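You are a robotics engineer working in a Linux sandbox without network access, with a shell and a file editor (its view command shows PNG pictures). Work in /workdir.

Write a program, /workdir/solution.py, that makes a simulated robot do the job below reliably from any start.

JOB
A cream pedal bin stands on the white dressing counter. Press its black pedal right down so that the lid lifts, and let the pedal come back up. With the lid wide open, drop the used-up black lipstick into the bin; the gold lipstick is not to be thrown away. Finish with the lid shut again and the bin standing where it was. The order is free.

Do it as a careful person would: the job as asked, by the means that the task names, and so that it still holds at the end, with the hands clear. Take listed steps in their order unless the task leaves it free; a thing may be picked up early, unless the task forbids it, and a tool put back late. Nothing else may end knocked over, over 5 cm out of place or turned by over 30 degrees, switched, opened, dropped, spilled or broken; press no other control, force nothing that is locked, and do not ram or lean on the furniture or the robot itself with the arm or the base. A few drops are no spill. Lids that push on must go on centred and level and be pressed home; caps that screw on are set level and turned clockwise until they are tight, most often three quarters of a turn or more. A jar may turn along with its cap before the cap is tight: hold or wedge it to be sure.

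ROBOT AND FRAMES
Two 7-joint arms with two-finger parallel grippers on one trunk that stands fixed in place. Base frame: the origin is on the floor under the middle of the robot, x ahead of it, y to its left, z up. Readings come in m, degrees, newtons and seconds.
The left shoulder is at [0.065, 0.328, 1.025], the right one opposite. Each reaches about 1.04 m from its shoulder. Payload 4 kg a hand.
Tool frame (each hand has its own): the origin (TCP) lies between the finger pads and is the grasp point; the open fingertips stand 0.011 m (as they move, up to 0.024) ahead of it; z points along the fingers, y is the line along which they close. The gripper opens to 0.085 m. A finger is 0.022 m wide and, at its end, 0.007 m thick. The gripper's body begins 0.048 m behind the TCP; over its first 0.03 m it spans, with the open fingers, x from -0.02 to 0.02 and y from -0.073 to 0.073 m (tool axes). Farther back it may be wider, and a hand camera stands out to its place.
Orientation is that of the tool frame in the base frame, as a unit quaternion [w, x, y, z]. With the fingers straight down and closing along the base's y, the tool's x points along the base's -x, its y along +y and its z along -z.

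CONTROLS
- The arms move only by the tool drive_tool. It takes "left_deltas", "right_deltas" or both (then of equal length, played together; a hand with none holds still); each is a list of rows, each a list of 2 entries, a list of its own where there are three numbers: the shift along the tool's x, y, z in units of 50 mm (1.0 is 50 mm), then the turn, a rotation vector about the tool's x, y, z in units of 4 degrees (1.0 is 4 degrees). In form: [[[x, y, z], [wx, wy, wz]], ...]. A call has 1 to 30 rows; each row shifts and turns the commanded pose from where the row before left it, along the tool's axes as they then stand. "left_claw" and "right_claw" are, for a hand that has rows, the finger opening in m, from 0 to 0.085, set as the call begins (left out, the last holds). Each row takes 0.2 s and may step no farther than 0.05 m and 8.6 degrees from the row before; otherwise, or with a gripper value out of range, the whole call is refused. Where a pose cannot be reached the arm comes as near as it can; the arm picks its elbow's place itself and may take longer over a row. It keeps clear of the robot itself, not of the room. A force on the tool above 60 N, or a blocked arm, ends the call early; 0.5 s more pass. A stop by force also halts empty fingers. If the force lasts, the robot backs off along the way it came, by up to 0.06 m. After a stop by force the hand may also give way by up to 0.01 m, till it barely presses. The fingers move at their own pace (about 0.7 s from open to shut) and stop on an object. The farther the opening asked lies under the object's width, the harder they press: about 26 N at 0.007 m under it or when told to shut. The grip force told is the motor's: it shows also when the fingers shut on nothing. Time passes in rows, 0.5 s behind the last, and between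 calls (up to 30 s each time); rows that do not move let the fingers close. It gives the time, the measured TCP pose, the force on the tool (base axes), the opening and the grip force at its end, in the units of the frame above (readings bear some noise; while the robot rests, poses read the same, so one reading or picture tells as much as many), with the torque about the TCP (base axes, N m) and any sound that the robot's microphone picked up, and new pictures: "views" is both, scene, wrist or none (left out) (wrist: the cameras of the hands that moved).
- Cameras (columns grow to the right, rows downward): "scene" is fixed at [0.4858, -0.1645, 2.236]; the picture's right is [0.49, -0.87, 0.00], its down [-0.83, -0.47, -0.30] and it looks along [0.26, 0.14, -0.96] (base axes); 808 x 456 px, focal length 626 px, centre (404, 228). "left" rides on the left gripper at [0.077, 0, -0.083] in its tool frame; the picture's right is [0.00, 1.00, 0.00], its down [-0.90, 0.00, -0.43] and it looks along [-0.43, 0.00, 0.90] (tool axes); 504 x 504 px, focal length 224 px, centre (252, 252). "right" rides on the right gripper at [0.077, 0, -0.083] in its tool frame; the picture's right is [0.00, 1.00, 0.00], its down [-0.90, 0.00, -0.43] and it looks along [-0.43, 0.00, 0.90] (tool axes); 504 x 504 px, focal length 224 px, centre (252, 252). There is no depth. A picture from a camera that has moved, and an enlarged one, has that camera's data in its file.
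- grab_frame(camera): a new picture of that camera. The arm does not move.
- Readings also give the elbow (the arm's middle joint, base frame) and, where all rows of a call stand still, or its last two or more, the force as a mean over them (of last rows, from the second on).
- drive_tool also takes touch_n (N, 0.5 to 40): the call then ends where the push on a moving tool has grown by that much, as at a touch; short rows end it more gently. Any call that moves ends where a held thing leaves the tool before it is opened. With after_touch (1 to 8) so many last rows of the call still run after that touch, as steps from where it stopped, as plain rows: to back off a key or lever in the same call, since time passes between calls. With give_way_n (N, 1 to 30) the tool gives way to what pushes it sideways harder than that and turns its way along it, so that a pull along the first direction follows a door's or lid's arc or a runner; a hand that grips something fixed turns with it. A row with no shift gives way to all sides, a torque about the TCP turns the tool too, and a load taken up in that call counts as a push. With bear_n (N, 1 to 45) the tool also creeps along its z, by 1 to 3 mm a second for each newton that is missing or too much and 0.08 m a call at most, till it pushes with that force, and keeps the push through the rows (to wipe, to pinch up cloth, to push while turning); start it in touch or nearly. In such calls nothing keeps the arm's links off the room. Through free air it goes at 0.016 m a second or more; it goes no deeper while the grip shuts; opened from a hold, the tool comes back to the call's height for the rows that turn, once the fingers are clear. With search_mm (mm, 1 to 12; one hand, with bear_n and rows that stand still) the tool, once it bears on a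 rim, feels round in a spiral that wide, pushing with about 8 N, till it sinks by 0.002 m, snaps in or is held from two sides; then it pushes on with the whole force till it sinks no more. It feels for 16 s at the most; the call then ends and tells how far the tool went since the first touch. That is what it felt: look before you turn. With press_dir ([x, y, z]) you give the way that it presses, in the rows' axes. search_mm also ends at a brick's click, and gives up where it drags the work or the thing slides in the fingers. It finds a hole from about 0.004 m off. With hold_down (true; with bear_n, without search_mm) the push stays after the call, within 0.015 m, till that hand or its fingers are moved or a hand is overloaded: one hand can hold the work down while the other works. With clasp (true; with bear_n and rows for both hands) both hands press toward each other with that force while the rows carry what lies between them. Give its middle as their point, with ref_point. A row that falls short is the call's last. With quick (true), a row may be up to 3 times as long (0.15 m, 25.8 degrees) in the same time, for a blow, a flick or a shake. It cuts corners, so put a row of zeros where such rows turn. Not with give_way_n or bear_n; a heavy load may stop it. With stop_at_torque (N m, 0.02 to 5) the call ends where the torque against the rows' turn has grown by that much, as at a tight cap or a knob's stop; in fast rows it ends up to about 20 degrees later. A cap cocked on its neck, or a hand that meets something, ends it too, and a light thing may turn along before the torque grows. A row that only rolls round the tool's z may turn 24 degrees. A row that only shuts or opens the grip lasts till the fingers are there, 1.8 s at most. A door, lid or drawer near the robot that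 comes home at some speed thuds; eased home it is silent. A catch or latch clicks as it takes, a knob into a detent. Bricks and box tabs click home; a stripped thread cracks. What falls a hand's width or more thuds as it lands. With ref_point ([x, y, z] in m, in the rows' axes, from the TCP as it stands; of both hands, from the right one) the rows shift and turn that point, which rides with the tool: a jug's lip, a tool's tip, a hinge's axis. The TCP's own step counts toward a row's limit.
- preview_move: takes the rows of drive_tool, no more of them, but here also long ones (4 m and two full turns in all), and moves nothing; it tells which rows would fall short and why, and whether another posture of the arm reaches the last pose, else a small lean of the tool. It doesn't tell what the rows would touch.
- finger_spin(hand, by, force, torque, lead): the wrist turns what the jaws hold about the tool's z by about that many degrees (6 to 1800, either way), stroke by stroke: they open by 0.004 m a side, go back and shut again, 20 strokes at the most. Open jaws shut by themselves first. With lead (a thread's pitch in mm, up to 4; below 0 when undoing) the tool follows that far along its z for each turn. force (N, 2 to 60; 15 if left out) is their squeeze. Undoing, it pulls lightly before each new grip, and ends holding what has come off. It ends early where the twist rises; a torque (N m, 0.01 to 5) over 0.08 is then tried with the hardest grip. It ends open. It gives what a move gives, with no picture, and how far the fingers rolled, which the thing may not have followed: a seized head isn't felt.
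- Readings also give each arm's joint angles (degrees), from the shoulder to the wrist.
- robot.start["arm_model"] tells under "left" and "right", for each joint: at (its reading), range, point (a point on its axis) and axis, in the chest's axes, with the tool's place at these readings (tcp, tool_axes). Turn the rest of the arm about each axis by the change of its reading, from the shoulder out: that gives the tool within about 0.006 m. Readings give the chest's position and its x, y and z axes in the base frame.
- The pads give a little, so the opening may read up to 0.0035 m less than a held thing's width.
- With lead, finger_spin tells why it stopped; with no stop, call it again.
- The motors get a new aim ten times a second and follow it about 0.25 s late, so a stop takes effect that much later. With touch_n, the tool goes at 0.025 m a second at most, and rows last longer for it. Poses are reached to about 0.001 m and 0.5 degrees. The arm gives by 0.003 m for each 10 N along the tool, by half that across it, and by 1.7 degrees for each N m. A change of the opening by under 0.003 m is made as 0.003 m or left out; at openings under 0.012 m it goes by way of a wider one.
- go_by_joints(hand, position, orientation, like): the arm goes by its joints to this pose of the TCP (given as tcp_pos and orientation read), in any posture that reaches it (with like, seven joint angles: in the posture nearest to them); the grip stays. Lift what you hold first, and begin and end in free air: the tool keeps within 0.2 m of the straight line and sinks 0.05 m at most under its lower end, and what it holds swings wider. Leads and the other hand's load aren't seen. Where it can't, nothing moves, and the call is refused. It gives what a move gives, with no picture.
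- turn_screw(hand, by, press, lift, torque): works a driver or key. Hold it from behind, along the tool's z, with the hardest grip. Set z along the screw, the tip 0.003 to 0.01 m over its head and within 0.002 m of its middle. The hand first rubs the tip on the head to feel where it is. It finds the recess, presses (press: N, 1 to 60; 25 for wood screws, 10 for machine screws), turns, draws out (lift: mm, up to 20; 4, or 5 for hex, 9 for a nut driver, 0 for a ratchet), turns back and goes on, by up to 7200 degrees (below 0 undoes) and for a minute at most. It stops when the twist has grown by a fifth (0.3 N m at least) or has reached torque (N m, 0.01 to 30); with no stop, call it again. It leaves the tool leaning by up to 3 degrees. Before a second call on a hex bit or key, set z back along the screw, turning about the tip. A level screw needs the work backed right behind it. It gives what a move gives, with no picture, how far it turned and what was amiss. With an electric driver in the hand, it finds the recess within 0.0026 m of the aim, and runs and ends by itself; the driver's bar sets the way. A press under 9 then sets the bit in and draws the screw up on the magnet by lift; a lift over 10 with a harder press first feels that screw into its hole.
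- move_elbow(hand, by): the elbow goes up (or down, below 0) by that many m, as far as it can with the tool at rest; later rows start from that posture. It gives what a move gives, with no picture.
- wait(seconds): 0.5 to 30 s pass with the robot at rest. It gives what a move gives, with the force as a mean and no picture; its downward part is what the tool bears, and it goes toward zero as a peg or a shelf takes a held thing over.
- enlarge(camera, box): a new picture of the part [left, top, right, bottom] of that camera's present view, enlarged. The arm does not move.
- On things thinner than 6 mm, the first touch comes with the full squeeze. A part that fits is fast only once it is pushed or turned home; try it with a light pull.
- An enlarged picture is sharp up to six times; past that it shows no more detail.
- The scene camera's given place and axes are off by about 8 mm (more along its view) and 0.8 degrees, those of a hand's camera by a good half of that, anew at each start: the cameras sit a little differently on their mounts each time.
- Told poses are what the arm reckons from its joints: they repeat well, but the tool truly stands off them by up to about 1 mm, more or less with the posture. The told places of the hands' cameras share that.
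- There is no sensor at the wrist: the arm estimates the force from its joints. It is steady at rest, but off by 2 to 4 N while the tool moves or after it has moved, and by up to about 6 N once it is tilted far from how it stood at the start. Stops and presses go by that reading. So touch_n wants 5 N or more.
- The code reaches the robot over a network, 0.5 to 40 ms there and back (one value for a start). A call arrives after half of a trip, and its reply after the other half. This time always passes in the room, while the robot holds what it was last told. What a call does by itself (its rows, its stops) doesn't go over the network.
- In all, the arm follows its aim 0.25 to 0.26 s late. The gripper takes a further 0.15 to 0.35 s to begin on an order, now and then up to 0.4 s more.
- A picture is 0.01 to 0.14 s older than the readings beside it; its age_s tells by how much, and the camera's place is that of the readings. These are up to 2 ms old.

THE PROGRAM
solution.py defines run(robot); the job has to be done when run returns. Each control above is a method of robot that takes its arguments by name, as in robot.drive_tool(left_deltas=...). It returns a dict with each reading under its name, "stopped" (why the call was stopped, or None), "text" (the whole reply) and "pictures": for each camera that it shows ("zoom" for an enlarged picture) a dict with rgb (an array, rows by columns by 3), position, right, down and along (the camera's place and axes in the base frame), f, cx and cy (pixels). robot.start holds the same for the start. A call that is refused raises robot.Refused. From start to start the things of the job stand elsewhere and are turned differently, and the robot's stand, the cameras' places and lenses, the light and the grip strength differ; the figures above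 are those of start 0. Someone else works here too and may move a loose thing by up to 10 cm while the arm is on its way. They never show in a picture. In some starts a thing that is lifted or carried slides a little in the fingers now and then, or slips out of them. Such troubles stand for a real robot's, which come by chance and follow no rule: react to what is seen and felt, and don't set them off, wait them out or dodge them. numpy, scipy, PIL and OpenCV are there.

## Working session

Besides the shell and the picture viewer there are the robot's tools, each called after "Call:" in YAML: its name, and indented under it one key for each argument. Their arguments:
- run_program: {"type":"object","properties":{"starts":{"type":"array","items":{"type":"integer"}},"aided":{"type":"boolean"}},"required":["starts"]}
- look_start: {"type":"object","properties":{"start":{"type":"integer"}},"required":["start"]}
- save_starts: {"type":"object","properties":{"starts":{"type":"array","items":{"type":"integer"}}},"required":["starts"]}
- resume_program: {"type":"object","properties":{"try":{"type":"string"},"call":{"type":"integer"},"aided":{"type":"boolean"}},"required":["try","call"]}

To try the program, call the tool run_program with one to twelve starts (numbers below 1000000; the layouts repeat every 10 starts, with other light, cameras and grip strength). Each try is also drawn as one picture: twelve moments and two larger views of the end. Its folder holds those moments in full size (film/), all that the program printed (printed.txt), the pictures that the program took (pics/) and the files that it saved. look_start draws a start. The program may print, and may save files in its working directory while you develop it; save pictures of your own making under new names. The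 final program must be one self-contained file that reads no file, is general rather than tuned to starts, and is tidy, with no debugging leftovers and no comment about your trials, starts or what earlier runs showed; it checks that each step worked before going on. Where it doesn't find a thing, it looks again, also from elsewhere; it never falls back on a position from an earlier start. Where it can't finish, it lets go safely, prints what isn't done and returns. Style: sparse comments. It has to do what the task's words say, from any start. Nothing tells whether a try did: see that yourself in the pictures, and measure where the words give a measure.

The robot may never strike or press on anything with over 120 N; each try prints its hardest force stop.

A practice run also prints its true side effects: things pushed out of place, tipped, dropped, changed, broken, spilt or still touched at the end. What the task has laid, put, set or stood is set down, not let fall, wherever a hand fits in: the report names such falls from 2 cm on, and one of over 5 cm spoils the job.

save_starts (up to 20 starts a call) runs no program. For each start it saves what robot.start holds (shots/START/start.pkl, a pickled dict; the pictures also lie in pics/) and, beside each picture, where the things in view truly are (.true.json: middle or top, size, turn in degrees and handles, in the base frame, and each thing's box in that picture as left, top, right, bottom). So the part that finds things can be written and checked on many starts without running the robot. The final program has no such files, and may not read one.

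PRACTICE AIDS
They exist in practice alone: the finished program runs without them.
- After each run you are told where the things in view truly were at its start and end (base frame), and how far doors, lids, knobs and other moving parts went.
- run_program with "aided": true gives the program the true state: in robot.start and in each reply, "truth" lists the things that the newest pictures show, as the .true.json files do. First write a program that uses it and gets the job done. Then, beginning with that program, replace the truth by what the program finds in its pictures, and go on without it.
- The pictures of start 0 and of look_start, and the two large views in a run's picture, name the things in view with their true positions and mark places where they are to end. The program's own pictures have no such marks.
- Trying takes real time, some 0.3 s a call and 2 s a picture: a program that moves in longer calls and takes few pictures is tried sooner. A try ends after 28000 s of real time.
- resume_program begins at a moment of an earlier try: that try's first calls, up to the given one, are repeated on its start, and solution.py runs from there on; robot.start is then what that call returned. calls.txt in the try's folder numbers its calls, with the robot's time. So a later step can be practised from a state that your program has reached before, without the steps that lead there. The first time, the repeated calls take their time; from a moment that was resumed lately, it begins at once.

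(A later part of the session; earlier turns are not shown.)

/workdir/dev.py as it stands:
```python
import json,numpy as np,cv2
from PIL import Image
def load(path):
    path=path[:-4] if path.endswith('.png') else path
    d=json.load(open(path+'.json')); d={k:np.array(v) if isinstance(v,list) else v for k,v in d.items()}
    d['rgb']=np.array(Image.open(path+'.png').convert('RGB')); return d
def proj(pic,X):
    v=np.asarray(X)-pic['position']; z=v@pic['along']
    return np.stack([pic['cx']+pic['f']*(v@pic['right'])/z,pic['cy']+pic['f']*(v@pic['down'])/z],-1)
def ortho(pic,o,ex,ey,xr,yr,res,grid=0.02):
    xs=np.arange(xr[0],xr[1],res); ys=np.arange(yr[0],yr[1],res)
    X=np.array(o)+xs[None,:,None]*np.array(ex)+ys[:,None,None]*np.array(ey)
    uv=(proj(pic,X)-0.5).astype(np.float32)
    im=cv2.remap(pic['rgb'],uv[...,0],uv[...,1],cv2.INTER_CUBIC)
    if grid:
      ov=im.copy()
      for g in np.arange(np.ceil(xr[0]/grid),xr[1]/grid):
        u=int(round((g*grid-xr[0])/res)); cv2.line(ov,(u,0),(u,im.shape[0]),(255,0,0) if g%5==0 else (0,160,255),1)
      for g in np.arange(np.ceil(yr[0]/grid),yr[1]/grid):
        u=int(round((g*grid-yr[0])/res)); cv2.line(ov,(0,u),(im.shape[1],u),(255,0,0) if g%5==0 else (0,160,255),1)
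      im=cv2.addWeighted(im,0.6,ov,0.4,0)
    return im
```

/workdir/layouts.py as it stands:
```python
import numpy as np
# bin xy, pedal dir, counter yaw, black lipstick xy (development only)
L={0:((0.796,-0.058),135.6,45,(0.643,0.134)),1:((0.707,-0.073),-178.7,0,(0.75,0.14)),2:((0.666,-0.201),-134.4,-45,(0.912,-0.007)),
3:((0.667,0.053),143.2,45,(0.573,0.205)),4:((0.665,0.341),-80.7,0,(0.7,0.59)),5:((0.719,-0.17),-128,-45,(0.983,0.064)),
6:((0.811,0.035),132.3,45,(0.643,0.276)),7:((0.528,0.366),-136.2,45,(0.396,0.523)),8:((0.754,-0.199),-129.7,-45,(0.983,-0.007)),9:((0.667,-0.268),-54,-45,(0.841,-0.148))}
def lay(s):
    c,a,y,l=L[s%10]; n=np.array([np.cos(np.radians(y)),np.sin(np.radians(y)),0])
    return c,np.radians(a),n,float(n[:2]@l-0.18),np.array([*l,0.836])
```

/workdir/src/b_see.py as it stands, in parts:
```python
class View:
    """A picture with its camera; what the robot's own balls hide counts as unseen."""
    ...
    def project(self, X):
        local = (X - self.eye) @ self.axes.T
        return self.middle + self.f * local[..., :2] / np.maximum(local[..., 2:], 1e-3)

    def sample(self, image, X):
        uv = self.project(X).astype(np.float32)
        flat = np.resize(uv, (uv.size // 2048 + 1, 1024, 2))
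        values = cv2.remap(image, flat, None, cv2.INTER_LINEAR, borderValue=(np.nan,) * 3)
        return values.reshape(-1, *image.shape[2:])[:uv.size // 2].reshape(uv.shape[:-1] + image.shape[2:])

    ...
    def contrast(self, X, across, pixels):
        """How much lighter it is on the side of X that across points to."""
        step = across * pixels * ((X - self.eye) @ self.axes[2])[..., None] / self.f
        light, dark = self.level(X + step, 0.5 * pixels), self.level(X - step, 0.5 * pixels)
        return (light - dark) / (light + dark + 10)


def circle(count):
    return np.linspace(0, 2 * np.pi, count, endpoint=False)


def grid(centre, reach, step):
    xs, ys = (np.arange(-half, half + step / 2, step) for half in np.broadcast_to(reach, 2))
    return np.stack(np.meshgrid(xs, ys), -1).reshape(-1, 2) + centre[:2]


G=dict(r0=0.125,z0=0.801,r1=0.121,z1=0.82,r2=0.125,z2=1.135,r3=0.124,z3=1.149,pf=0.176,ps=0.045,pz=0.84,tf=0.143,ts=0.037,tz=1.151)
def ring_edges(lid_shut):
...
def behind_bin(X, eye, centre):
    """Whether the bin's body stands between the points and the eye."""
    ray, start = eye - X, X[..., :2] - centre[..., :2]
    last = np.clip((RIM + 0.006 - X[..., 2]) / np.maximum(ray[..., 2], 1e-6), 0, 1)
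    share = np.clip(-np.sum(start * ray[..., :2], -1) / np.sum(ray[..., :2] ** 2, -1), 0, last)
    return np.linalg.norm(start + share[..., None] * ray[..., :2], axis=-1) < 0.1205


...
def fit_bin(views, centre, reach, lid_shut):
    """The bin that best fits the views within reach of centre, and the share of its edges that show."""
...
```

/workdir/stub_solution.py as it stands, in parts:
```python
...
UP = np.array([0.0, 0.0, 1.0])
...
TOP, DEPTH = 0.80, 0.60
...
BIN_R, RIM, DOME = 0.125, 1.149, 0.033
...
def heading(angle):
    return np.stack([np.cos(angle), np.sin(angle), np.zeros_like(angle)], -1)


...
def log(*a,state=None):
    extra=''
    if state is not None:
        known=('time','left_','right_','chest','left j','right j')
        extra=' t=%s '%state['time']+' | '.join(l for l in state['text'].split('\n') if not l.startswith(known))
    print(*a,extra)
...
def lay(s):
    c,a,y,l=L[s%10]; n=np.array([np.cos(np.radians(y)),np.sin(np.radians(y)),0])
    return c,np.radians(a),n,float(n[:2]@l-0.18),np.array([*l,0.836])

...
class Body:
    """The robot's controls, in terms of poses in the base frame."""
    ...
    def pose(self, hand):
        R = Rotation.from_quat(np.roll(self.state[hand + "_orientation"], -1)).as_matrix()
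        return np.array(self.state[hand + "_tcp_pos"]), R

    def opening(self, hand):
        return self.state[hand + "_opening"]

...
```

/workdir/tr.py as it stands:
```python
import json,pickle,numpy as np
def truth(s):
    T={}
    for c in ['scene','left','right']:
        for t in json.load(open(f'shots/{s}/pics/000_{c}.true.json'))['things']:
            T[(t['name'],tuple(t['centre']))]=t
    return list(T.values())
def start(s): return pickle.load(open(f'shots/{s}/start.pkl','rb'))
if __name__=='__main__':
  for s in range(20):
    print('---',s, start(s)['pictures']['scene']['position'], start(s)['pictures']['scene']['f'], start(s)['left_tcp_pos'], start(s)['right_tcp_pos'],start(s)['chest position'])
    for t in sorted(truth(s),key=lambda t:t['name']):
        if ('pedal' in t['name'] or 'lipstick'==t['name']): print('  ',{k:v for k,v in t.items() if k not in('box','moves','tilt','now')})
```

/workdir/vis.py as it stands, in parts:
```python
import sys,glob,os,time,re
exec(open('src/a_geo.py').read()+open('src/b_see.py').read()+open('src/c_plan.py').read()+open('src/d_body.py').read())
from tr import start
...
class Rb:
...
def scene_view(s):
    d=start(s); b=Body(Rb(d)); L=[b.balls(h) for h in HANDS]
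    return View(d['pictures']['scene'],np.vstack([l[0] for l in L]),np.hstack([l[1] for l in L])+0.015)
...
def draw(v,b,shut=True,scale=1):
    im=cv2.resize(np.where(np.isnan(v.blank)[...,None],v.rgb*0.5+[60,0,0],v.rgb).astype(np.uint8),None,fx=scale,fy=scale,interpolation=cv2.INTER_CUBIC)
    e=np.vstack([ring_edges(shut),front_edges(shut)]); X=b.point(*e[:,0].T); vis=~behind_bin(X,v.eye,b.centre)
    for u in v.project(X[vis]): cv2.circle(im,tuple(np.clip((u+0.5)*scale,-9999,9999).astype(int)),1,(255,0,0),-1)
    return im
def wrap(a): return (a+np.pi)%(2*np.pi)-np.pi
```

View /workdir/pics/m1.png

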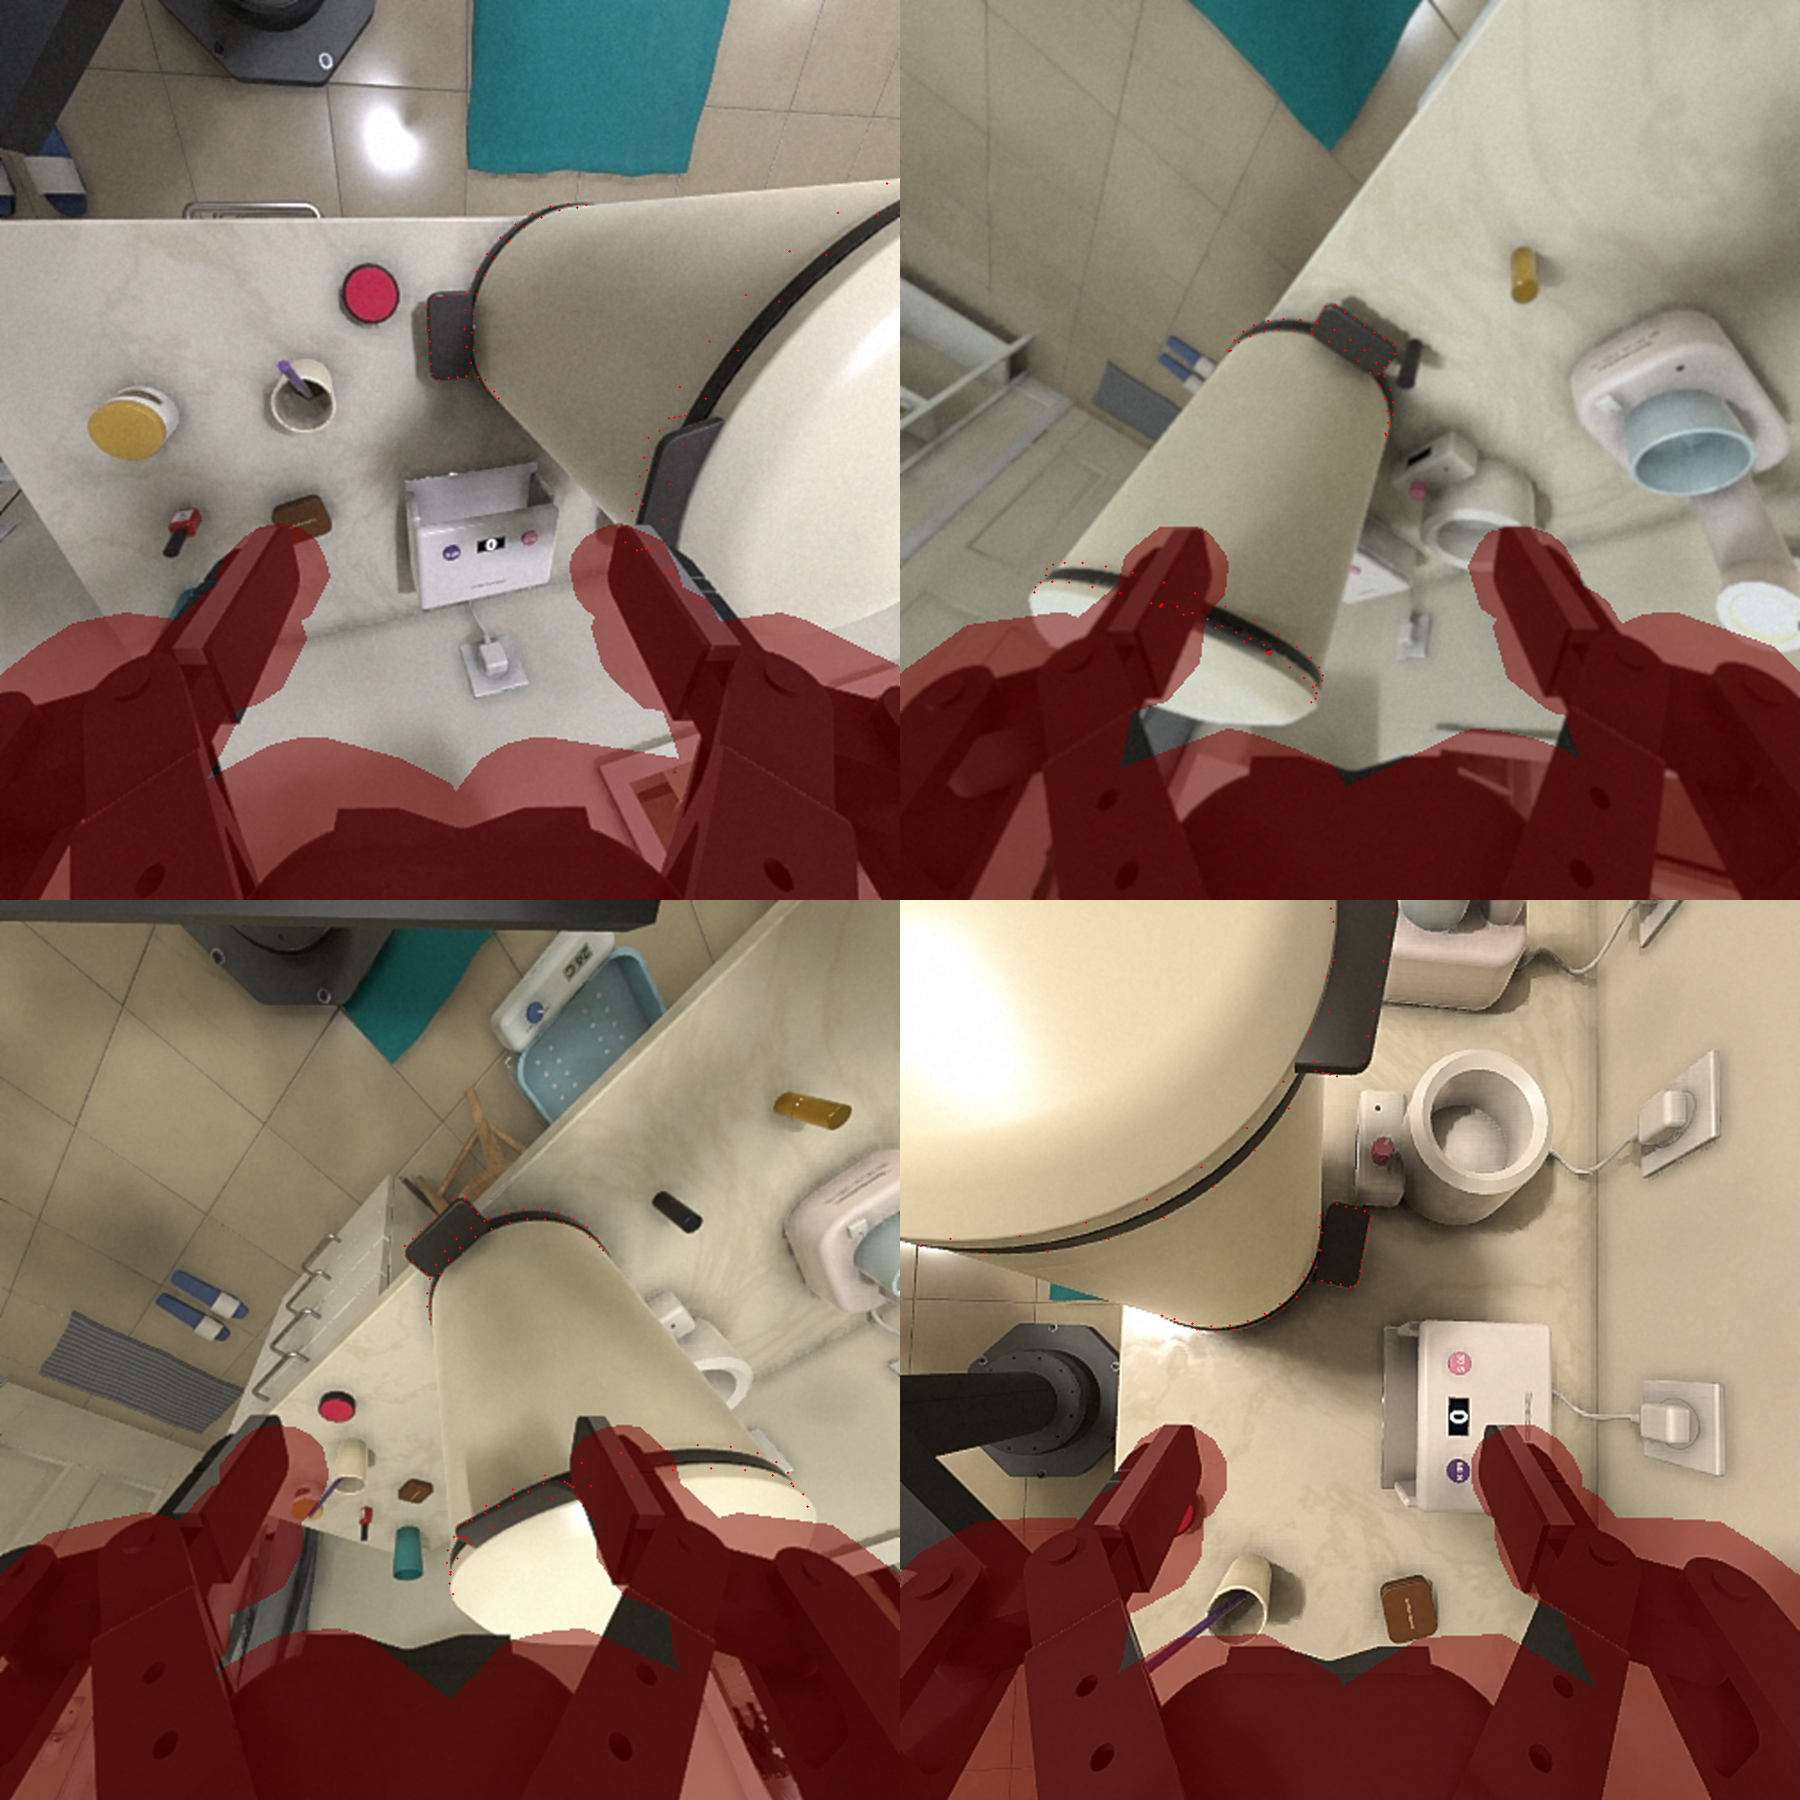

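```bash
cd /workdir && python - <<'E'
import re
s=open('src/b_see.py').read()
s=s.replace("G=dict(r0=0.125,z0=0.801,r1=0.121,z1=0.82,r2=0.125,z2=1.135,r3=0.124,z3=1.149,pf=0.176,ps=0.045,pz=0.84,tf=0.143,ts=0.037,tz=1.151)","G=dict(r0=0.124,z0=0.802,r1=0.121,z1=0.82,r2=0.122,z2=1.136,r3=0.124,z3=1.148,pf=0.176,ps=0.046,pz=0.84,tf=0.144,ts=0.037,tz=1.151)")
s+='''

def find_lid(view):
    """Middle of the smooth, light disc of the lid's size in a view from above, and how clearly it shows."""
    spots = np.pad(grid(np.array([0.7, 0.0]), (0.45, 0.85), 0.005), ((0, 0), (0, 1)), constant_values=RIM)
    spots = spots[np.hypot(spots[:, 0], spots[:, 1]) < 1.2]
    out = heading(circle(48))
    rim = np.array([view.contrast(spots + BIN_R * way, -way, 2.5) for way in out])
    inside = np.array([view.contrast(spots + r * way, -way, 2.5) for way in out[::4] for r in (0.04, 0.07, 0.1)])
    score = np.nansum(np.clip(rim / 0.06, -1, 1), 0) / 48 - np.nansum(np.minimum(np.abs(inside) / 0.15, 1), 0) / 36
    return spots[np.argmax(score)], score.max()


def find_counter(view, centre):
    """Inward direction and offset of the long edge between counter and floor in front of the bin."""
    inward = heading(np.radians(np.arange(-75, 75.1, 0.5)))[:, None, None]
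    before = np.arange(0.08, 0.4, 0.003)[:, None, None]
    X = centre + UP * TOP - before * inward + np.linspace(-0.8, 0.8, 80)[:, None] * np.cross(UP, inward)
    steps = [np.where(behind_bin(X, view.eye, centre), np.nan, view.contrast(X, inward, pixels)) for pixels in (2, 8)]
    score = np.nansum(np.clip(np.minimum(*steps) / 0.04, -1, 1), -1)
    i, j = np.unravel_index(np.argmax(score), score.shape)
    return inward[i, 0, 0], inward[i, 0, 0] @ centre - before[j, 0, 0], score.max()/80, score[np.abs(np.arange(len(score))-i)>12].max()/80
'''
open('src/b_see.py','w').write(s)
E
cat > t8.py <<'E'
exec(open('vis.py').read())
for s in range(int(sys.argv[1]),int(sys.argv[2])):
    v=scene_view(s); c,a,n,e,l=lay(s); t=time.time()
    p,sc=find_lid(v)
    b,q=fit_bin([v],p,0.006,True)
    n2,e2,s1,s2=find_counter(v,b.centre)
    print(s,'lid %.2f'%sc,'err mm',((b.pose[:2]-c)*1000).round(),'yaw',np.degrees(wrap(b.pose[2]-a)).round(1),'q %.2f'%q,'counter deg %.1f before %.3f true %.3f %.2f %.2f'%(np.degrees(np.cross(n,n2)[2]),b.centre@n2-e2,np.array(c)@n[:2]-e,s1,s2),'t %.1f'%(time.time()-t),flush=True)
    cv2.imwrite(f'pics/sc{s}.png',draw(v,b)[...,::-1])
E
(OMP_NUM_THREADS=1 python t8.py 0 20 > o1 &  OMP_NUM_THREADS=1 python t8.py 20 40 > o2; wait); cat o1 o2
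```

```text
0 lid 0.96 err mm [-15. -12.] yaw 0.0 q 0.57 counter deg 1.0 before 0.125 true 0.152 0.82 0.23 t 2.4
1 lid 0.79 err mm [-2. 16.] yaw 1.1 q 0.62 counter deg 20.5 before 0.239 true 0.137 0.36 0.35 t 2.5
2 lid 0.83 err mm [  1. -17.] yaw -0.3 q 0.69 counter deg 0.0 before 0.116 true 0.143 0.54 0.20 t 2.4
3 lid 0.92 err mm [12.  8.] yaw 1.2 q 0.66 counter deg 1.0 before 0.110 true 0.139 0.77 0.26 t 2.2
4 lid 0.70 err mm [-10.   3.] yaw 0.3 q 0.47 counter deg 0.5 before 0.122 true 0.145 0.63 0.37 t 2.9
5 lid 0.79 err mm [ 19. -12.] yaw -0.8 q 0.54 counter deg 0.0 before 0.134 true 0.159 0.59 0.20 t 2.9
6 lid 0.80 err mm [-8.  4.] yaw 0.0 q 0.63 counter deg 0.0 before 0.098 true 0.128 0.47 0.31 t 2.8
7 lid 0.52 err mm [ 5. 11.] yaw -0.2 q 0.54 counter deg -0.5 before 0.131 true 0.162 0.43 0.32 t 2.5
8 lid 0.57 err mm [-6. -6.] yaw 0.7 q 0.40 counter deg -0.5 before 0.119 true 0.154 0.62 0.25 t 2.5
9 lid 0.86 err mm [-14.   0.] yaw -2.1 q 0.53 counter deg 0.0 before 0.116 true 0.142 0.65 0.53 t 2.6
10 lid 0.81 err mm [-12.   8.] yaw -0.8 q 0.63 counter deg 0.0 before 0.128 true 0.152 0.66 0.23 t 2.5
11 lid 0.82 err mm [5. 6.] yaw 1.1 q 0.66 counter deg 0.5 before 0.110 true 0.137 0.50 0.26 t 2.5
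12 lid 0.81 err mm [16. 27.] yaw -0.2 q 0.53 counter deg -0.5 before 0.110 true 0.143 0.42 0.26 t 2.5
13 lid 0.88 err mm [-5.  5.] yaw -1.4 q 0.55 counter deg -1.0 before 0.113 true 0.139 0.70 0.31 t 2.5
14 lid 0.82 err mm [-15.   3.] yaw 1.1 q 0.54 counter deg 1.0 before 0.119 true 0.145 0.61 0.26 t 2.4
15 lid 0.74 err mm [11.  7.] yaw -0.9 q 0.56 counter deg -1.0 before 0.131 true 0.159 0.51 0.22 t 2.3
16 lid 0.91 err mm [ 3. -4.] yaw -0.8 q 0.55 counter deg 0.0 before 0.098 true 0.128 0.61 0.28 t 2.3
17 lid 0.40 err mm [ 9. -3.] yaw -0.7 q 0.39 counter deg -0.5 before 0.128 true 0.162 0.38 0.30 t 2.3
18 lid 0.91 err mm [  7. -10.] yaw 1.3 q 0.62 counter deg 1.0 before 0.128 true 0.154 0.69 0.20 t 2.6
19 lid 0.63 err mm [-1.  3.] yaw 0.3 q 0.52 counter deg 0.0 before 0.113 true 0.142 0.48 0.26 t 2.4
20 lid 0.82 err mm [  4. -12.] yaw -0.0 q 0.62 counter deg 0.0 before 0.122 true 0.152 0.66 0.24 t 2.7
21 lid 0.79 err mm [20. -5.] yaw 0.3 q 0.59 counter deg 0.5 before 0.110 true 0.137 0.60 0.25 t 2.3
22 lid 0.84 err mm [-13.   4.] yaw -0.3 q 0.76 counter deg -1.0 before 0.116 true 0.143 0.53 0.11 t 2.6
23 lid 0.84 err mm [ 4. 20.] yaw -6.0 q 0.38 counter deg 0.0 before 0.107 true 0.139 0.49 0.25 t 2.2
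24 lid 0.80 err mm [  7. -16.] yaw 0.0 q 0.55 counter deg 1.5 before 0.113 true 0.145 0.68 0.23 t 2.3
25 lid 0.63 err mm [-20.  17.] yaw 0.1 q 0.65 counter deg 0.0 before 0.134 true 0.159 0.65 0.22 t 2.4
26 lid 0.86 err mm [ -2. -11.] yaw -0.5 q 0.72 counter deg 0.0 before 0.101 true 0.128 0.57 0.24 t 2.4
27 lid 0.36 err mm [583.  44.] yaw -127.5 q 0.11 counter deg -57.0 before 0.281 true 0.162 0.33 0.33 t 2.3
28 lid 0.90 err mm [ -1. -31.] yaw 0.4 q 0.64 counter deg 0.5 before 0.128 true 0.154 0.65 0.24 t 2.4
29 lid 0.85 err mm [22. 13.] yaw -2.6 q 0.63 counter deg -0.5 before 0.110 true 0.142 0.72 0.33 t 2.3
30 lid 0.72 err mm [ 4. -1.] yaw -0.2 q 0.63 counter deg 0.0 before 0.122 true 0.152 0.47 0.19 t 2.5
31 lid 0.85 err mm [-0. -8.] yaw 0.4 q 0.54 counter deg -0.5 before 0.116 true 0.137 0.79 0.24 t 2.5
32 lid 0.77 err mm [-11.   1.] yaw 0.4 q 0.57 counter deg 0.0 before 0.113 true 0.143 0.43 0.24 t 2.8
33 lid 0.85 err mm [-2. 15.] yaw 0.1 q 0.60 counter deg 0.0 before 0.110 true 0.139 0.56 0.25 t 2.3
34 lid 0.73 err mm [ 2. 11.] yaw 1.5 q 0.47 counter deg 1.0 before 0.113 true 0.145 0.54 0.37 t 2.5
35 lid 0.60 err mm [-25. -16.] yaw 0.2 q 0.43 counter deg 0.0 before 0.128 true 0.159 0.44 0.21 t 2.4
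36 lid 0.92 err mm [-9. -3.] yaw -1.2 q 0.64 counter deg -0.5 before 0.098 true 0.128 0.51 0.31 t 2.5
37 lid 0.51 err mm [ -3. -23.] yaw 3.6 q 0.42 counter deg -0.5 before 0.140 true 0.162 0.28 0.27 t 2.3
38 lid 0.74 err mm [-11. -21.] yaw 0.3 q 0.62 counter deg 1.0 before 0.128 true 0.154 0.63 0.19 t 2.4
39 lid 0.60 err mm [17. -0.] yaw 0.1 q 0.64 counter deg 0.0 before 0.101 true 0.142 0.73 0.36 t 2.4
```

```bash
cd /workdir && cat > t10.py <<'E'
exec(open('vis.py').read())
from tr import truth
T={}
for s in range(40):
    c,a,n,e,l=lay(s); e+=0.03; t=np.cross(UP,n)
    for x in truth(s):
        if 'pedal' in x['name']: continue
        p=np.array(x['centre']); T.setdefault(x['name'],set()).add((round(p@n-e,2),round((p-l)@t,2),round(p[2],2),tuple(x.get('size',()))))
for k in sorted(T): print(k,sorted(T[k])[:2])
E
python t10.py; cat > t8.py <<'E'
exec(open('vis.py').read())
def fc(view, centre, mode):
    inward = heading(np.radians(np.arange(-75, 75.1, 0.5)))[:, None, None]
    before = np.arange(0.06, 0.4, 0.003)[:, None, None]
    X = centre + UP * TOP - before * inward + np.linspace(-0.9, 0.9, 90)[:, None] * np.cross(UP, inward)
    white=np.log(cv2.GaussianBlur(view.rgb.min(2),(0,0),1)+10)+view.blank
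    S=lambda d: view.sample(white,X+inward*d)
    if mode==0: st=np.minimum(S(0.005)-S(-0.005),S(0.02)-S(-0.02)); cap=0.1
    if mode==1: st=np.minimum(S(0.005),S(0.025))-np.maximum(S(-0.005),S(-0.025)); cap=0.1
    if mode==2: st=np.minimum(S(0.005),S(0.025))-np.maximum(S(-0.005),S(-0.025)); cap=0.15
    st=np.where(behind_bin(X, view.eye, centre), np.nan,st)
    score = np.nansum(np.clip(st / cap, 0 if mode!=0 else -1, 1), -1)/90
    i, j = np.unravel_index(np.argmax(score), score.shape)
    return inward[i, 0, 0], before[j, 0, 0], score.max(), score[np.abs(np.arange(len(score))-i)>12].max()
for s in range(int(sys.argv[1]),int(sys.argv[2])):
    v=scene_view(s); c,a,n,e,l=lay(s); o=''
    for m in range(3):
        n2,e2,s1,s2=fc(v,np.array([*c,0]),m); o+=' | deg %5.1f d %6.3f %.2f %.2f r %.1f'%(np.degrees(np.cross(n,n2)[2]),e2-(np.array(c)@n[:2]-e-0.03),s1,s2,s1/s2)
    print(s,o,flush=True)
E
(OMP_NUM_THREADS=1 python t8.py 0 20 > o1 &  OMP_NUM_THREADS=1 python t8.py 20 40 > o2; wait); cat o1 o2
```

```text
brush pot [(np.float64(0.16), np.float64(-0.62), np.float64(0.84), (0.06, 0.057, 0.08))]
face cream jar [(np.float64(0.18), np.float64(-0.79), np.float64(0.82), (0.06, 0.06, 0.05))]
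face cream lid [(np.float64(0.18), np.float64(-0.79), np.float64(0.85), (0.06, 0.06, 0.014))]
facial steamer [(np.float64(0.37), np.float64(0.16), np.float64(0.93), (0.118, 0.179, 0.263))]
facial steamer switch [(np.float64(0.29), np.float64(0.13), np.float64(0.87), ())]
gel polish pot [(np.float64(0.07), np.float64(-0.54), np.float64(0.81), (0.06, 0.06, 0.018))]
hair straightener [(np.float64(0.24), np.float64(0.41), np.float64(0.82), (0.038, 0.25, 0.036))]
hair straightener on button [(np.float64(0.35), np.float64(0.41), np.float64(0.84), ())]
heat mat [(np.float64(0.24), np.float64(0.41), np.float64(0.8), (0.096, 0.276, 0.003))]
lipstick [(np.float64(0.15), np.float64(0.0), np.float64(0.82), (0.021, 0.021, 0.05)), (np.float64(0.15), np.float64(0.14), np.float64(0.82), (0.021, 0.021, 0.05))]
lipstick cap [(np.float64(0.15), np.float64(0.0), np.float64(0.85), (0.021, 0.021, 0.044)), (np.float64(0.15), np.float64(0.14), np.float64(0.85), (0.021, 0.021, 0.044))]
nail brush [(np.float64(0.14), np.float64(-0.62), np.float64(0.88), (0.012, 0.012, 0.17))]
nail polish cap [(np.float64(0.32), np.float64(-0.79), np.float64(0.85), (0.016, 0.016, 0.034))]
straightener arm [(np.float64(0.2), np.float64(0.41), np.float64(0.85), ())]
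wax warmer dial [(np.float64(0.3), np.float64(-0.13), np.float64(0.86), ())]
0  | deg   0.5 d  0.019 0.62 0.20 r 3.1 | deg   1.0 d  0.022 0.62 0.27 r 2.3 | deg   1.0 d  0.022 0.58 0.25 r 2.3
1  | deg   1.5 d  0.007 0.27 0.23 r 1.2 | deg   1.5 d  0.010 0.33 0.27 r 1.2 | deg   0.5 d  0.004 0.32 0.24 r 1.4
2  | deg  -0.5 d -0.011 0.49 0.17 r 2.8 | deg  -1.0 d -0.002 0.48 0.25 r 2.0 | deg  -1.0 d -0.002 0.47 0.21 r 2.2
3  | deg   1.0 d -0.013 0.62 0.19 r 3.3 | deg   1.5 d -0.010 0.63 0.26 r 2.4 | deg   1.5 d -0.010 0.57 0.22 r 2.6
4  | deg   0.5 d  0.017 0.54 0.39 r 1.4 | deg   0.5 d  0.017 0.62 0.39 r 1.6 | deg   0.5 d  0.014 0.59 0.35 r 1.7
5  | deg  -0.5 d -0.018 0.46 0.18 r 2.5 | deg   0.0 d -0.021 0.45 0.27 r 1.7 | deg   0.0 d -0.021 0.45 0.23 r 2.0
6  | deg   0.0 d  0.007 0.34 0.21 r 1.6 | deg   0.5 d  0.010 0.40 0.34 r 1.2 | deg   0.5 d  0.007 0.40 0.30 r 1.3
7  | deg   0.5 d -0.009 0.39 0.25 r 1.5 | deg   0.5 d -0.003 0.41 0.29 r 1.4 | deg   0.5 d -0.003 0.41 0.23 r 1.8
8  | deg  -0.5 d -0.007 0.59 0.22 r 2.7 | deg  -1.0 d -0.007 0.63 0.25 r 2.6 | deg  -1.0 d -0.007 0.63 0.21 r 3.0
9  | deg   0.0 d  0.014 0.63 0.40 r 1.6 | deg   0.0 d  0.014 0.62 0.44 r 1.4 | deg   0.0 d  0.014 0.61 0.36 r 1.7
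10  | deg  -1.5 d  0.013 0.51 0.19 r 2.7 | deg  -1.5 d  0.013 0.53 0.27 r 2.0 | deg  -1.5 d  0.013 0.52 0.23 r 2.3
11  | deg   0.5 d -0.002 0.45 0.17 r 2.7 | deg   1.0 d -0.002 0.42 0.23 r 1.8 | deg   1.0 d -0.002 0.40 0.21 r 1.9
12  | deg   0.0 d  0.010 0.38 0.21 r 1.8 | deg   0.0 d  0.010 0.39 0.27 r 1.4 | deg  -0.5 d  0.010 0.38 0.25 r 1.5
13  | deg  -1.0 d  0.005 0.52 0.23 r 2.3 | deg  -1.0 d  0.002 0.58 0.29 r 2.0 | deg  -1.0 d  0.002 0.57 0.27 r 2.1
14  | deg   1.0 d  0.023 0.56 0.20 r 2.8 | deg   1.0 d  0.014 0.61 0.32 r 1.9 | deg   1.0 d  0.017 0.60 0.28 r 2.1
15  | deg  -0.5 d -0.006 0.46 0.23 r 2.0 | deg  -0.5 d -0.003 0.44 0.28 r 1.6 | deg  -0.5 d -0.003 0.44 0.25 r 1.7
16  | deg   0.0 d  0.001 0.48 0.27 r 1.8 | deg  -0.5 d  0.001 0.49 0.29 r 1.7 | deg  -0.5 d  0.001 0.44 0.26 r 1.7
17  | deg  -0.5 d -0.006 0.35 0.20 r 1.8 | deg  -0.5 d -0.006 0.37 0.27 r 1.4 | deg  -0.5 d -0.006 0.37 0.25 r 1.5
18  | deg   0.5 d -0.013 0.56 0.12 r 4.8 | deg  -0.5 d -0.001 0.54 0.22 r 2.5 | deg   0.5 d -0.010 0.51 0.18 r 2.9
19  | deg   0.0 d  0.002 0.47 0.22 r 2.1 | deg   0.0 d  0.002 0.51 0.26 r 2.0 | deg   0.0 d  0.002 0.51 0.22 r 2.3
20  | deg   1.0 d  0.013 0.51 0.17 r 3.0 | deg   0.5 d  0.007 0.56 0.27 r 2.1 | deg   0.0 d  0.007 0.56 0.25 r 2.2
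21  | deg   0.0 d -0.020 0.37 0.18 r 2.0 | deg   1.0 d -0.017 0.41 0.24 r 1.7 | deg   1.0 d -0.017 0.40 0.21 r 1.9
22  | deg  -0.5 d  0.013 0.46 0.14 r 3.3 | deg  -1.0 d  0.013 0.48 0.20 r 2.4 | deg  -0.5 d  0.013 0.44 0.18 r 2.5
23  | deg   0.0 d -0.013 0.43 0.22 r 2.0 | deg   0.0 d -0.013 0.44 0.25 r 1.8 | deg   0.0 d -0.016 0.44 0.23 r 1.9
24  | deg   1.0 d -0.007 0.63 0.17 r 3.6 | deg   1.0 d -0.004 0.66 0.30 r 2.2 | deg   1.0 d -0.004 0.64 0.25 r 2.5
25  | deg   0.0 d  0.030 0.59 0.15 r 4.0 | deg   0.0 d  0.027 0.53 0.24 r 2.3 | deg   0.0 d  0.027 0.49 0.21 r 2.4
26  | deg   0.5 d  0.016 0.44 0.18 r 2.4 | deg   0.0 d  0.013 0.45 0.24 r 1.8 | deg   0.0 d  0.013 0.40 0.22 r 1.8
27  | deg  -0.5 d  0.018 0.37 0.11 r 3.3 | deg  -0.5 d  0.021 0.36 0.20 r 1.8 | deg  -0.5 d  0.021 0.32 0.19 r 1.7
28  | deg   0.0 d -0.019 0.59 0.13 r 4.5 | deg   0.5 d -0.022 0.56 0.25 r 2.2 | deg   0.5 d -0.022 0.52 0.22 r 2.3
29  | deg  -0.5 d -0.010 0.62 0.29 r 2.2 | deg  -0.5 d -0.007 0.69 0.47 r 1.5 | deg  -0.5 d -0.007 0.67 0.46 r 1.5
30  | deg   0.0 d -0.005 0.36 0.16 r 2.3 | deg   0.0 d  0.001 0.40 0.27 r 1.5 | deg   0.0 d  0.001 0.39 0.26 r 1.5
31  | deg  -0.5 d  0.007 0.65 0.21 r 3.2 | deg  -0.5 d  0.007 0.70 0.30 r 2.3 | deg  -0.5 d  0.004 0.66 0.28 r 2.4
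32  | deg   0.5 d  0.010 0.38 0.20 r 2.0 | deg   0.5 d  0.010 0.38 0.31 r 1.2 | deg   0.0 d  0.013 0.38 0.26 r 1.5
33  | deg  -0.5 d -0.010 0.39 0.22 r 1.8 | deg   0.0 d -0.010 0.42 0.32 r 1.3 | deg   0.0 d -0.010 0.41 0.28 r 1.5
34  | deg   0.5 d -0.007 0.53 0.36 r 1.5 | deg   0.5 d -0.007 0.59 0.40 r 1.5 | deg   0.5 d -0.004 0.59 0.36 r 1.7
35  | deg   0.0 d  0.006 0.43 0.27 r 1.6 | deg   0.0 d  0.009 0.48 0.32 r 1.5 | deg   0.0 d  0.009 0.48 0.28 r 1.7
36  | deg  -0.5 d  0.010 0.46 0.27 r 1.7 | deg  -0.5 d  0.007 0.45 0.32 r 1.4 | deg  -0.5 d  0.007 0.44 0.28 r 1.6
37  | deg -39.1 d  0.102 0.25 0.21 r 1.2 | deg   1.0 d  0.027 0.25 0.23 r 1.1 | deg   1.0 d  0.027 0.25 0.20 r 1.2
38  | deg   0.0 d -0.004 0.57 0.19 r 3.0 | deg   0.0 d -0.004 0.61 0.26 r 2.4 | deg   0.0 d -0.004 0.58 0.23 r 2.6
39  | deg   0.0 d -0.019 0.67 0.28 r 2.4 | deg   0.0 d -0.019 0.69 0.33 r 2.1 | deg   0.0 d -0.019 0.68 0.31 r 2.2
```

```bash
cd /workdir && cat > t11.py <<'E'
exec(open('vis.py').read())
from dev import ortho
ims=[]
for s,z in ((3,0.8),(2,0.8),(7,0.8)):
    c,a,n,e,l=lay(s); e+=0.03; t=np.cross(n,UP); v=scene_view(s)
    p,_=find_lid(v); b,q=fit_bin([v],p,0.006,True)
    pic=dict(start(s)['pictures']['scene']); pic={k:np.array(x) for k,x in pic.items()}; pic['position']=pic['position']-np.r_[b.pose[:2]-c,0]
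    o=l*[1,1,0]-n*0.15+UP*z
    ims.append(ortho(pic,o,t,-n,(-0.5,1.1),(-0.7,0.1),0.002,0.1))
cv2.imwrite('pics/m1.png',np.vstack(ims)[...,::-1])
# cupboard corner by triangulation of the knobs over starts
E
python t11.py; grep -h -o "medicine cabinet[^;]*" runs/*/printed.txt | head -3; python - <<'E'
import json,glob
S=set()
for f in glob.glob('/workdir/shots/*/pics/*.true.json'):
    for t in json.load(open(f))['things']:
        if 'cabinet' in t['name'] or 'mirror' in t['name']: print(f,t)
E
```

```text
(no output)
```

View /workdir/pics/m1.png

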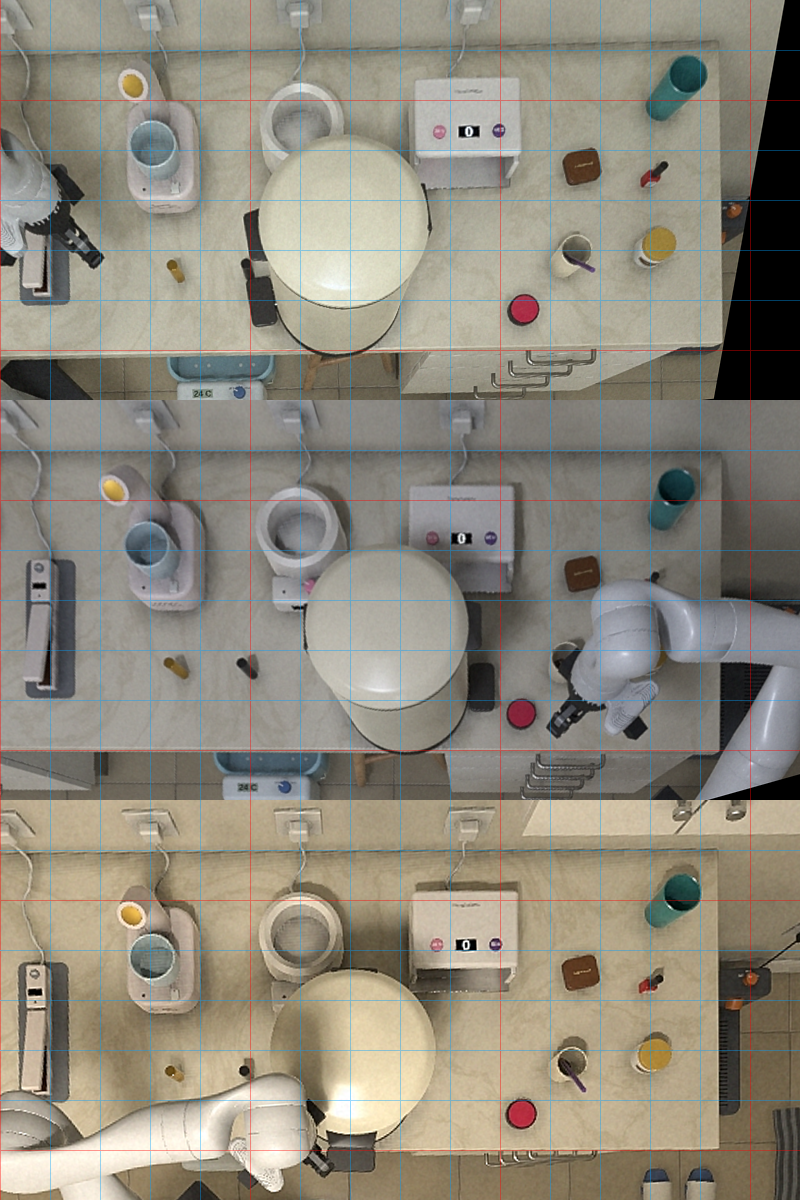

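```bash
cd /workdir && sed -i 's/float(n\[:2\]@l-0.18)/float(n[:2]@l-0.15)/' layouts.py && cat > t12.py <<'E'
exec(open('vis.py').read())
ims=[]
for s,h in ((0,'left'),(4,'right'),(7,'left'),(9,'right')):
    d=start(s); b=Body(Rb(d)); p,R=b.pose(h); v=View(d['pictures'][h],[],[])
    k=4; im=cv2.resize((255*(v.rgb/255)**0.6).astype(np.uint8),None,fx=k,fy=k,interpolation=cv2.INTER_CUBIC)
    w=b.opening(h)/2
    for sg in (-1,1):
        for x in (-0.011,0.011):
            for y in (w,w+0.007):
                for z in (0.011,-0.025):
                    u=v.project(p+R@[x,sg*y,z]); cv2.circle(im,tuple(((u+0.5)*k).astype(int)),4,(255,0,0) if z>0 else (0,255,0),-1)
    ims.append(im[280*k:400*k,60*k:444*k])
cv2.imwrite('pics/m1.png',cv2.resize(np.vstack(ims),None,fx=0.75,fy=0.75,interpolation=cv2.INTER_AREA)[...,::-1])
E
python t12.py
```

```text
(no output)
```

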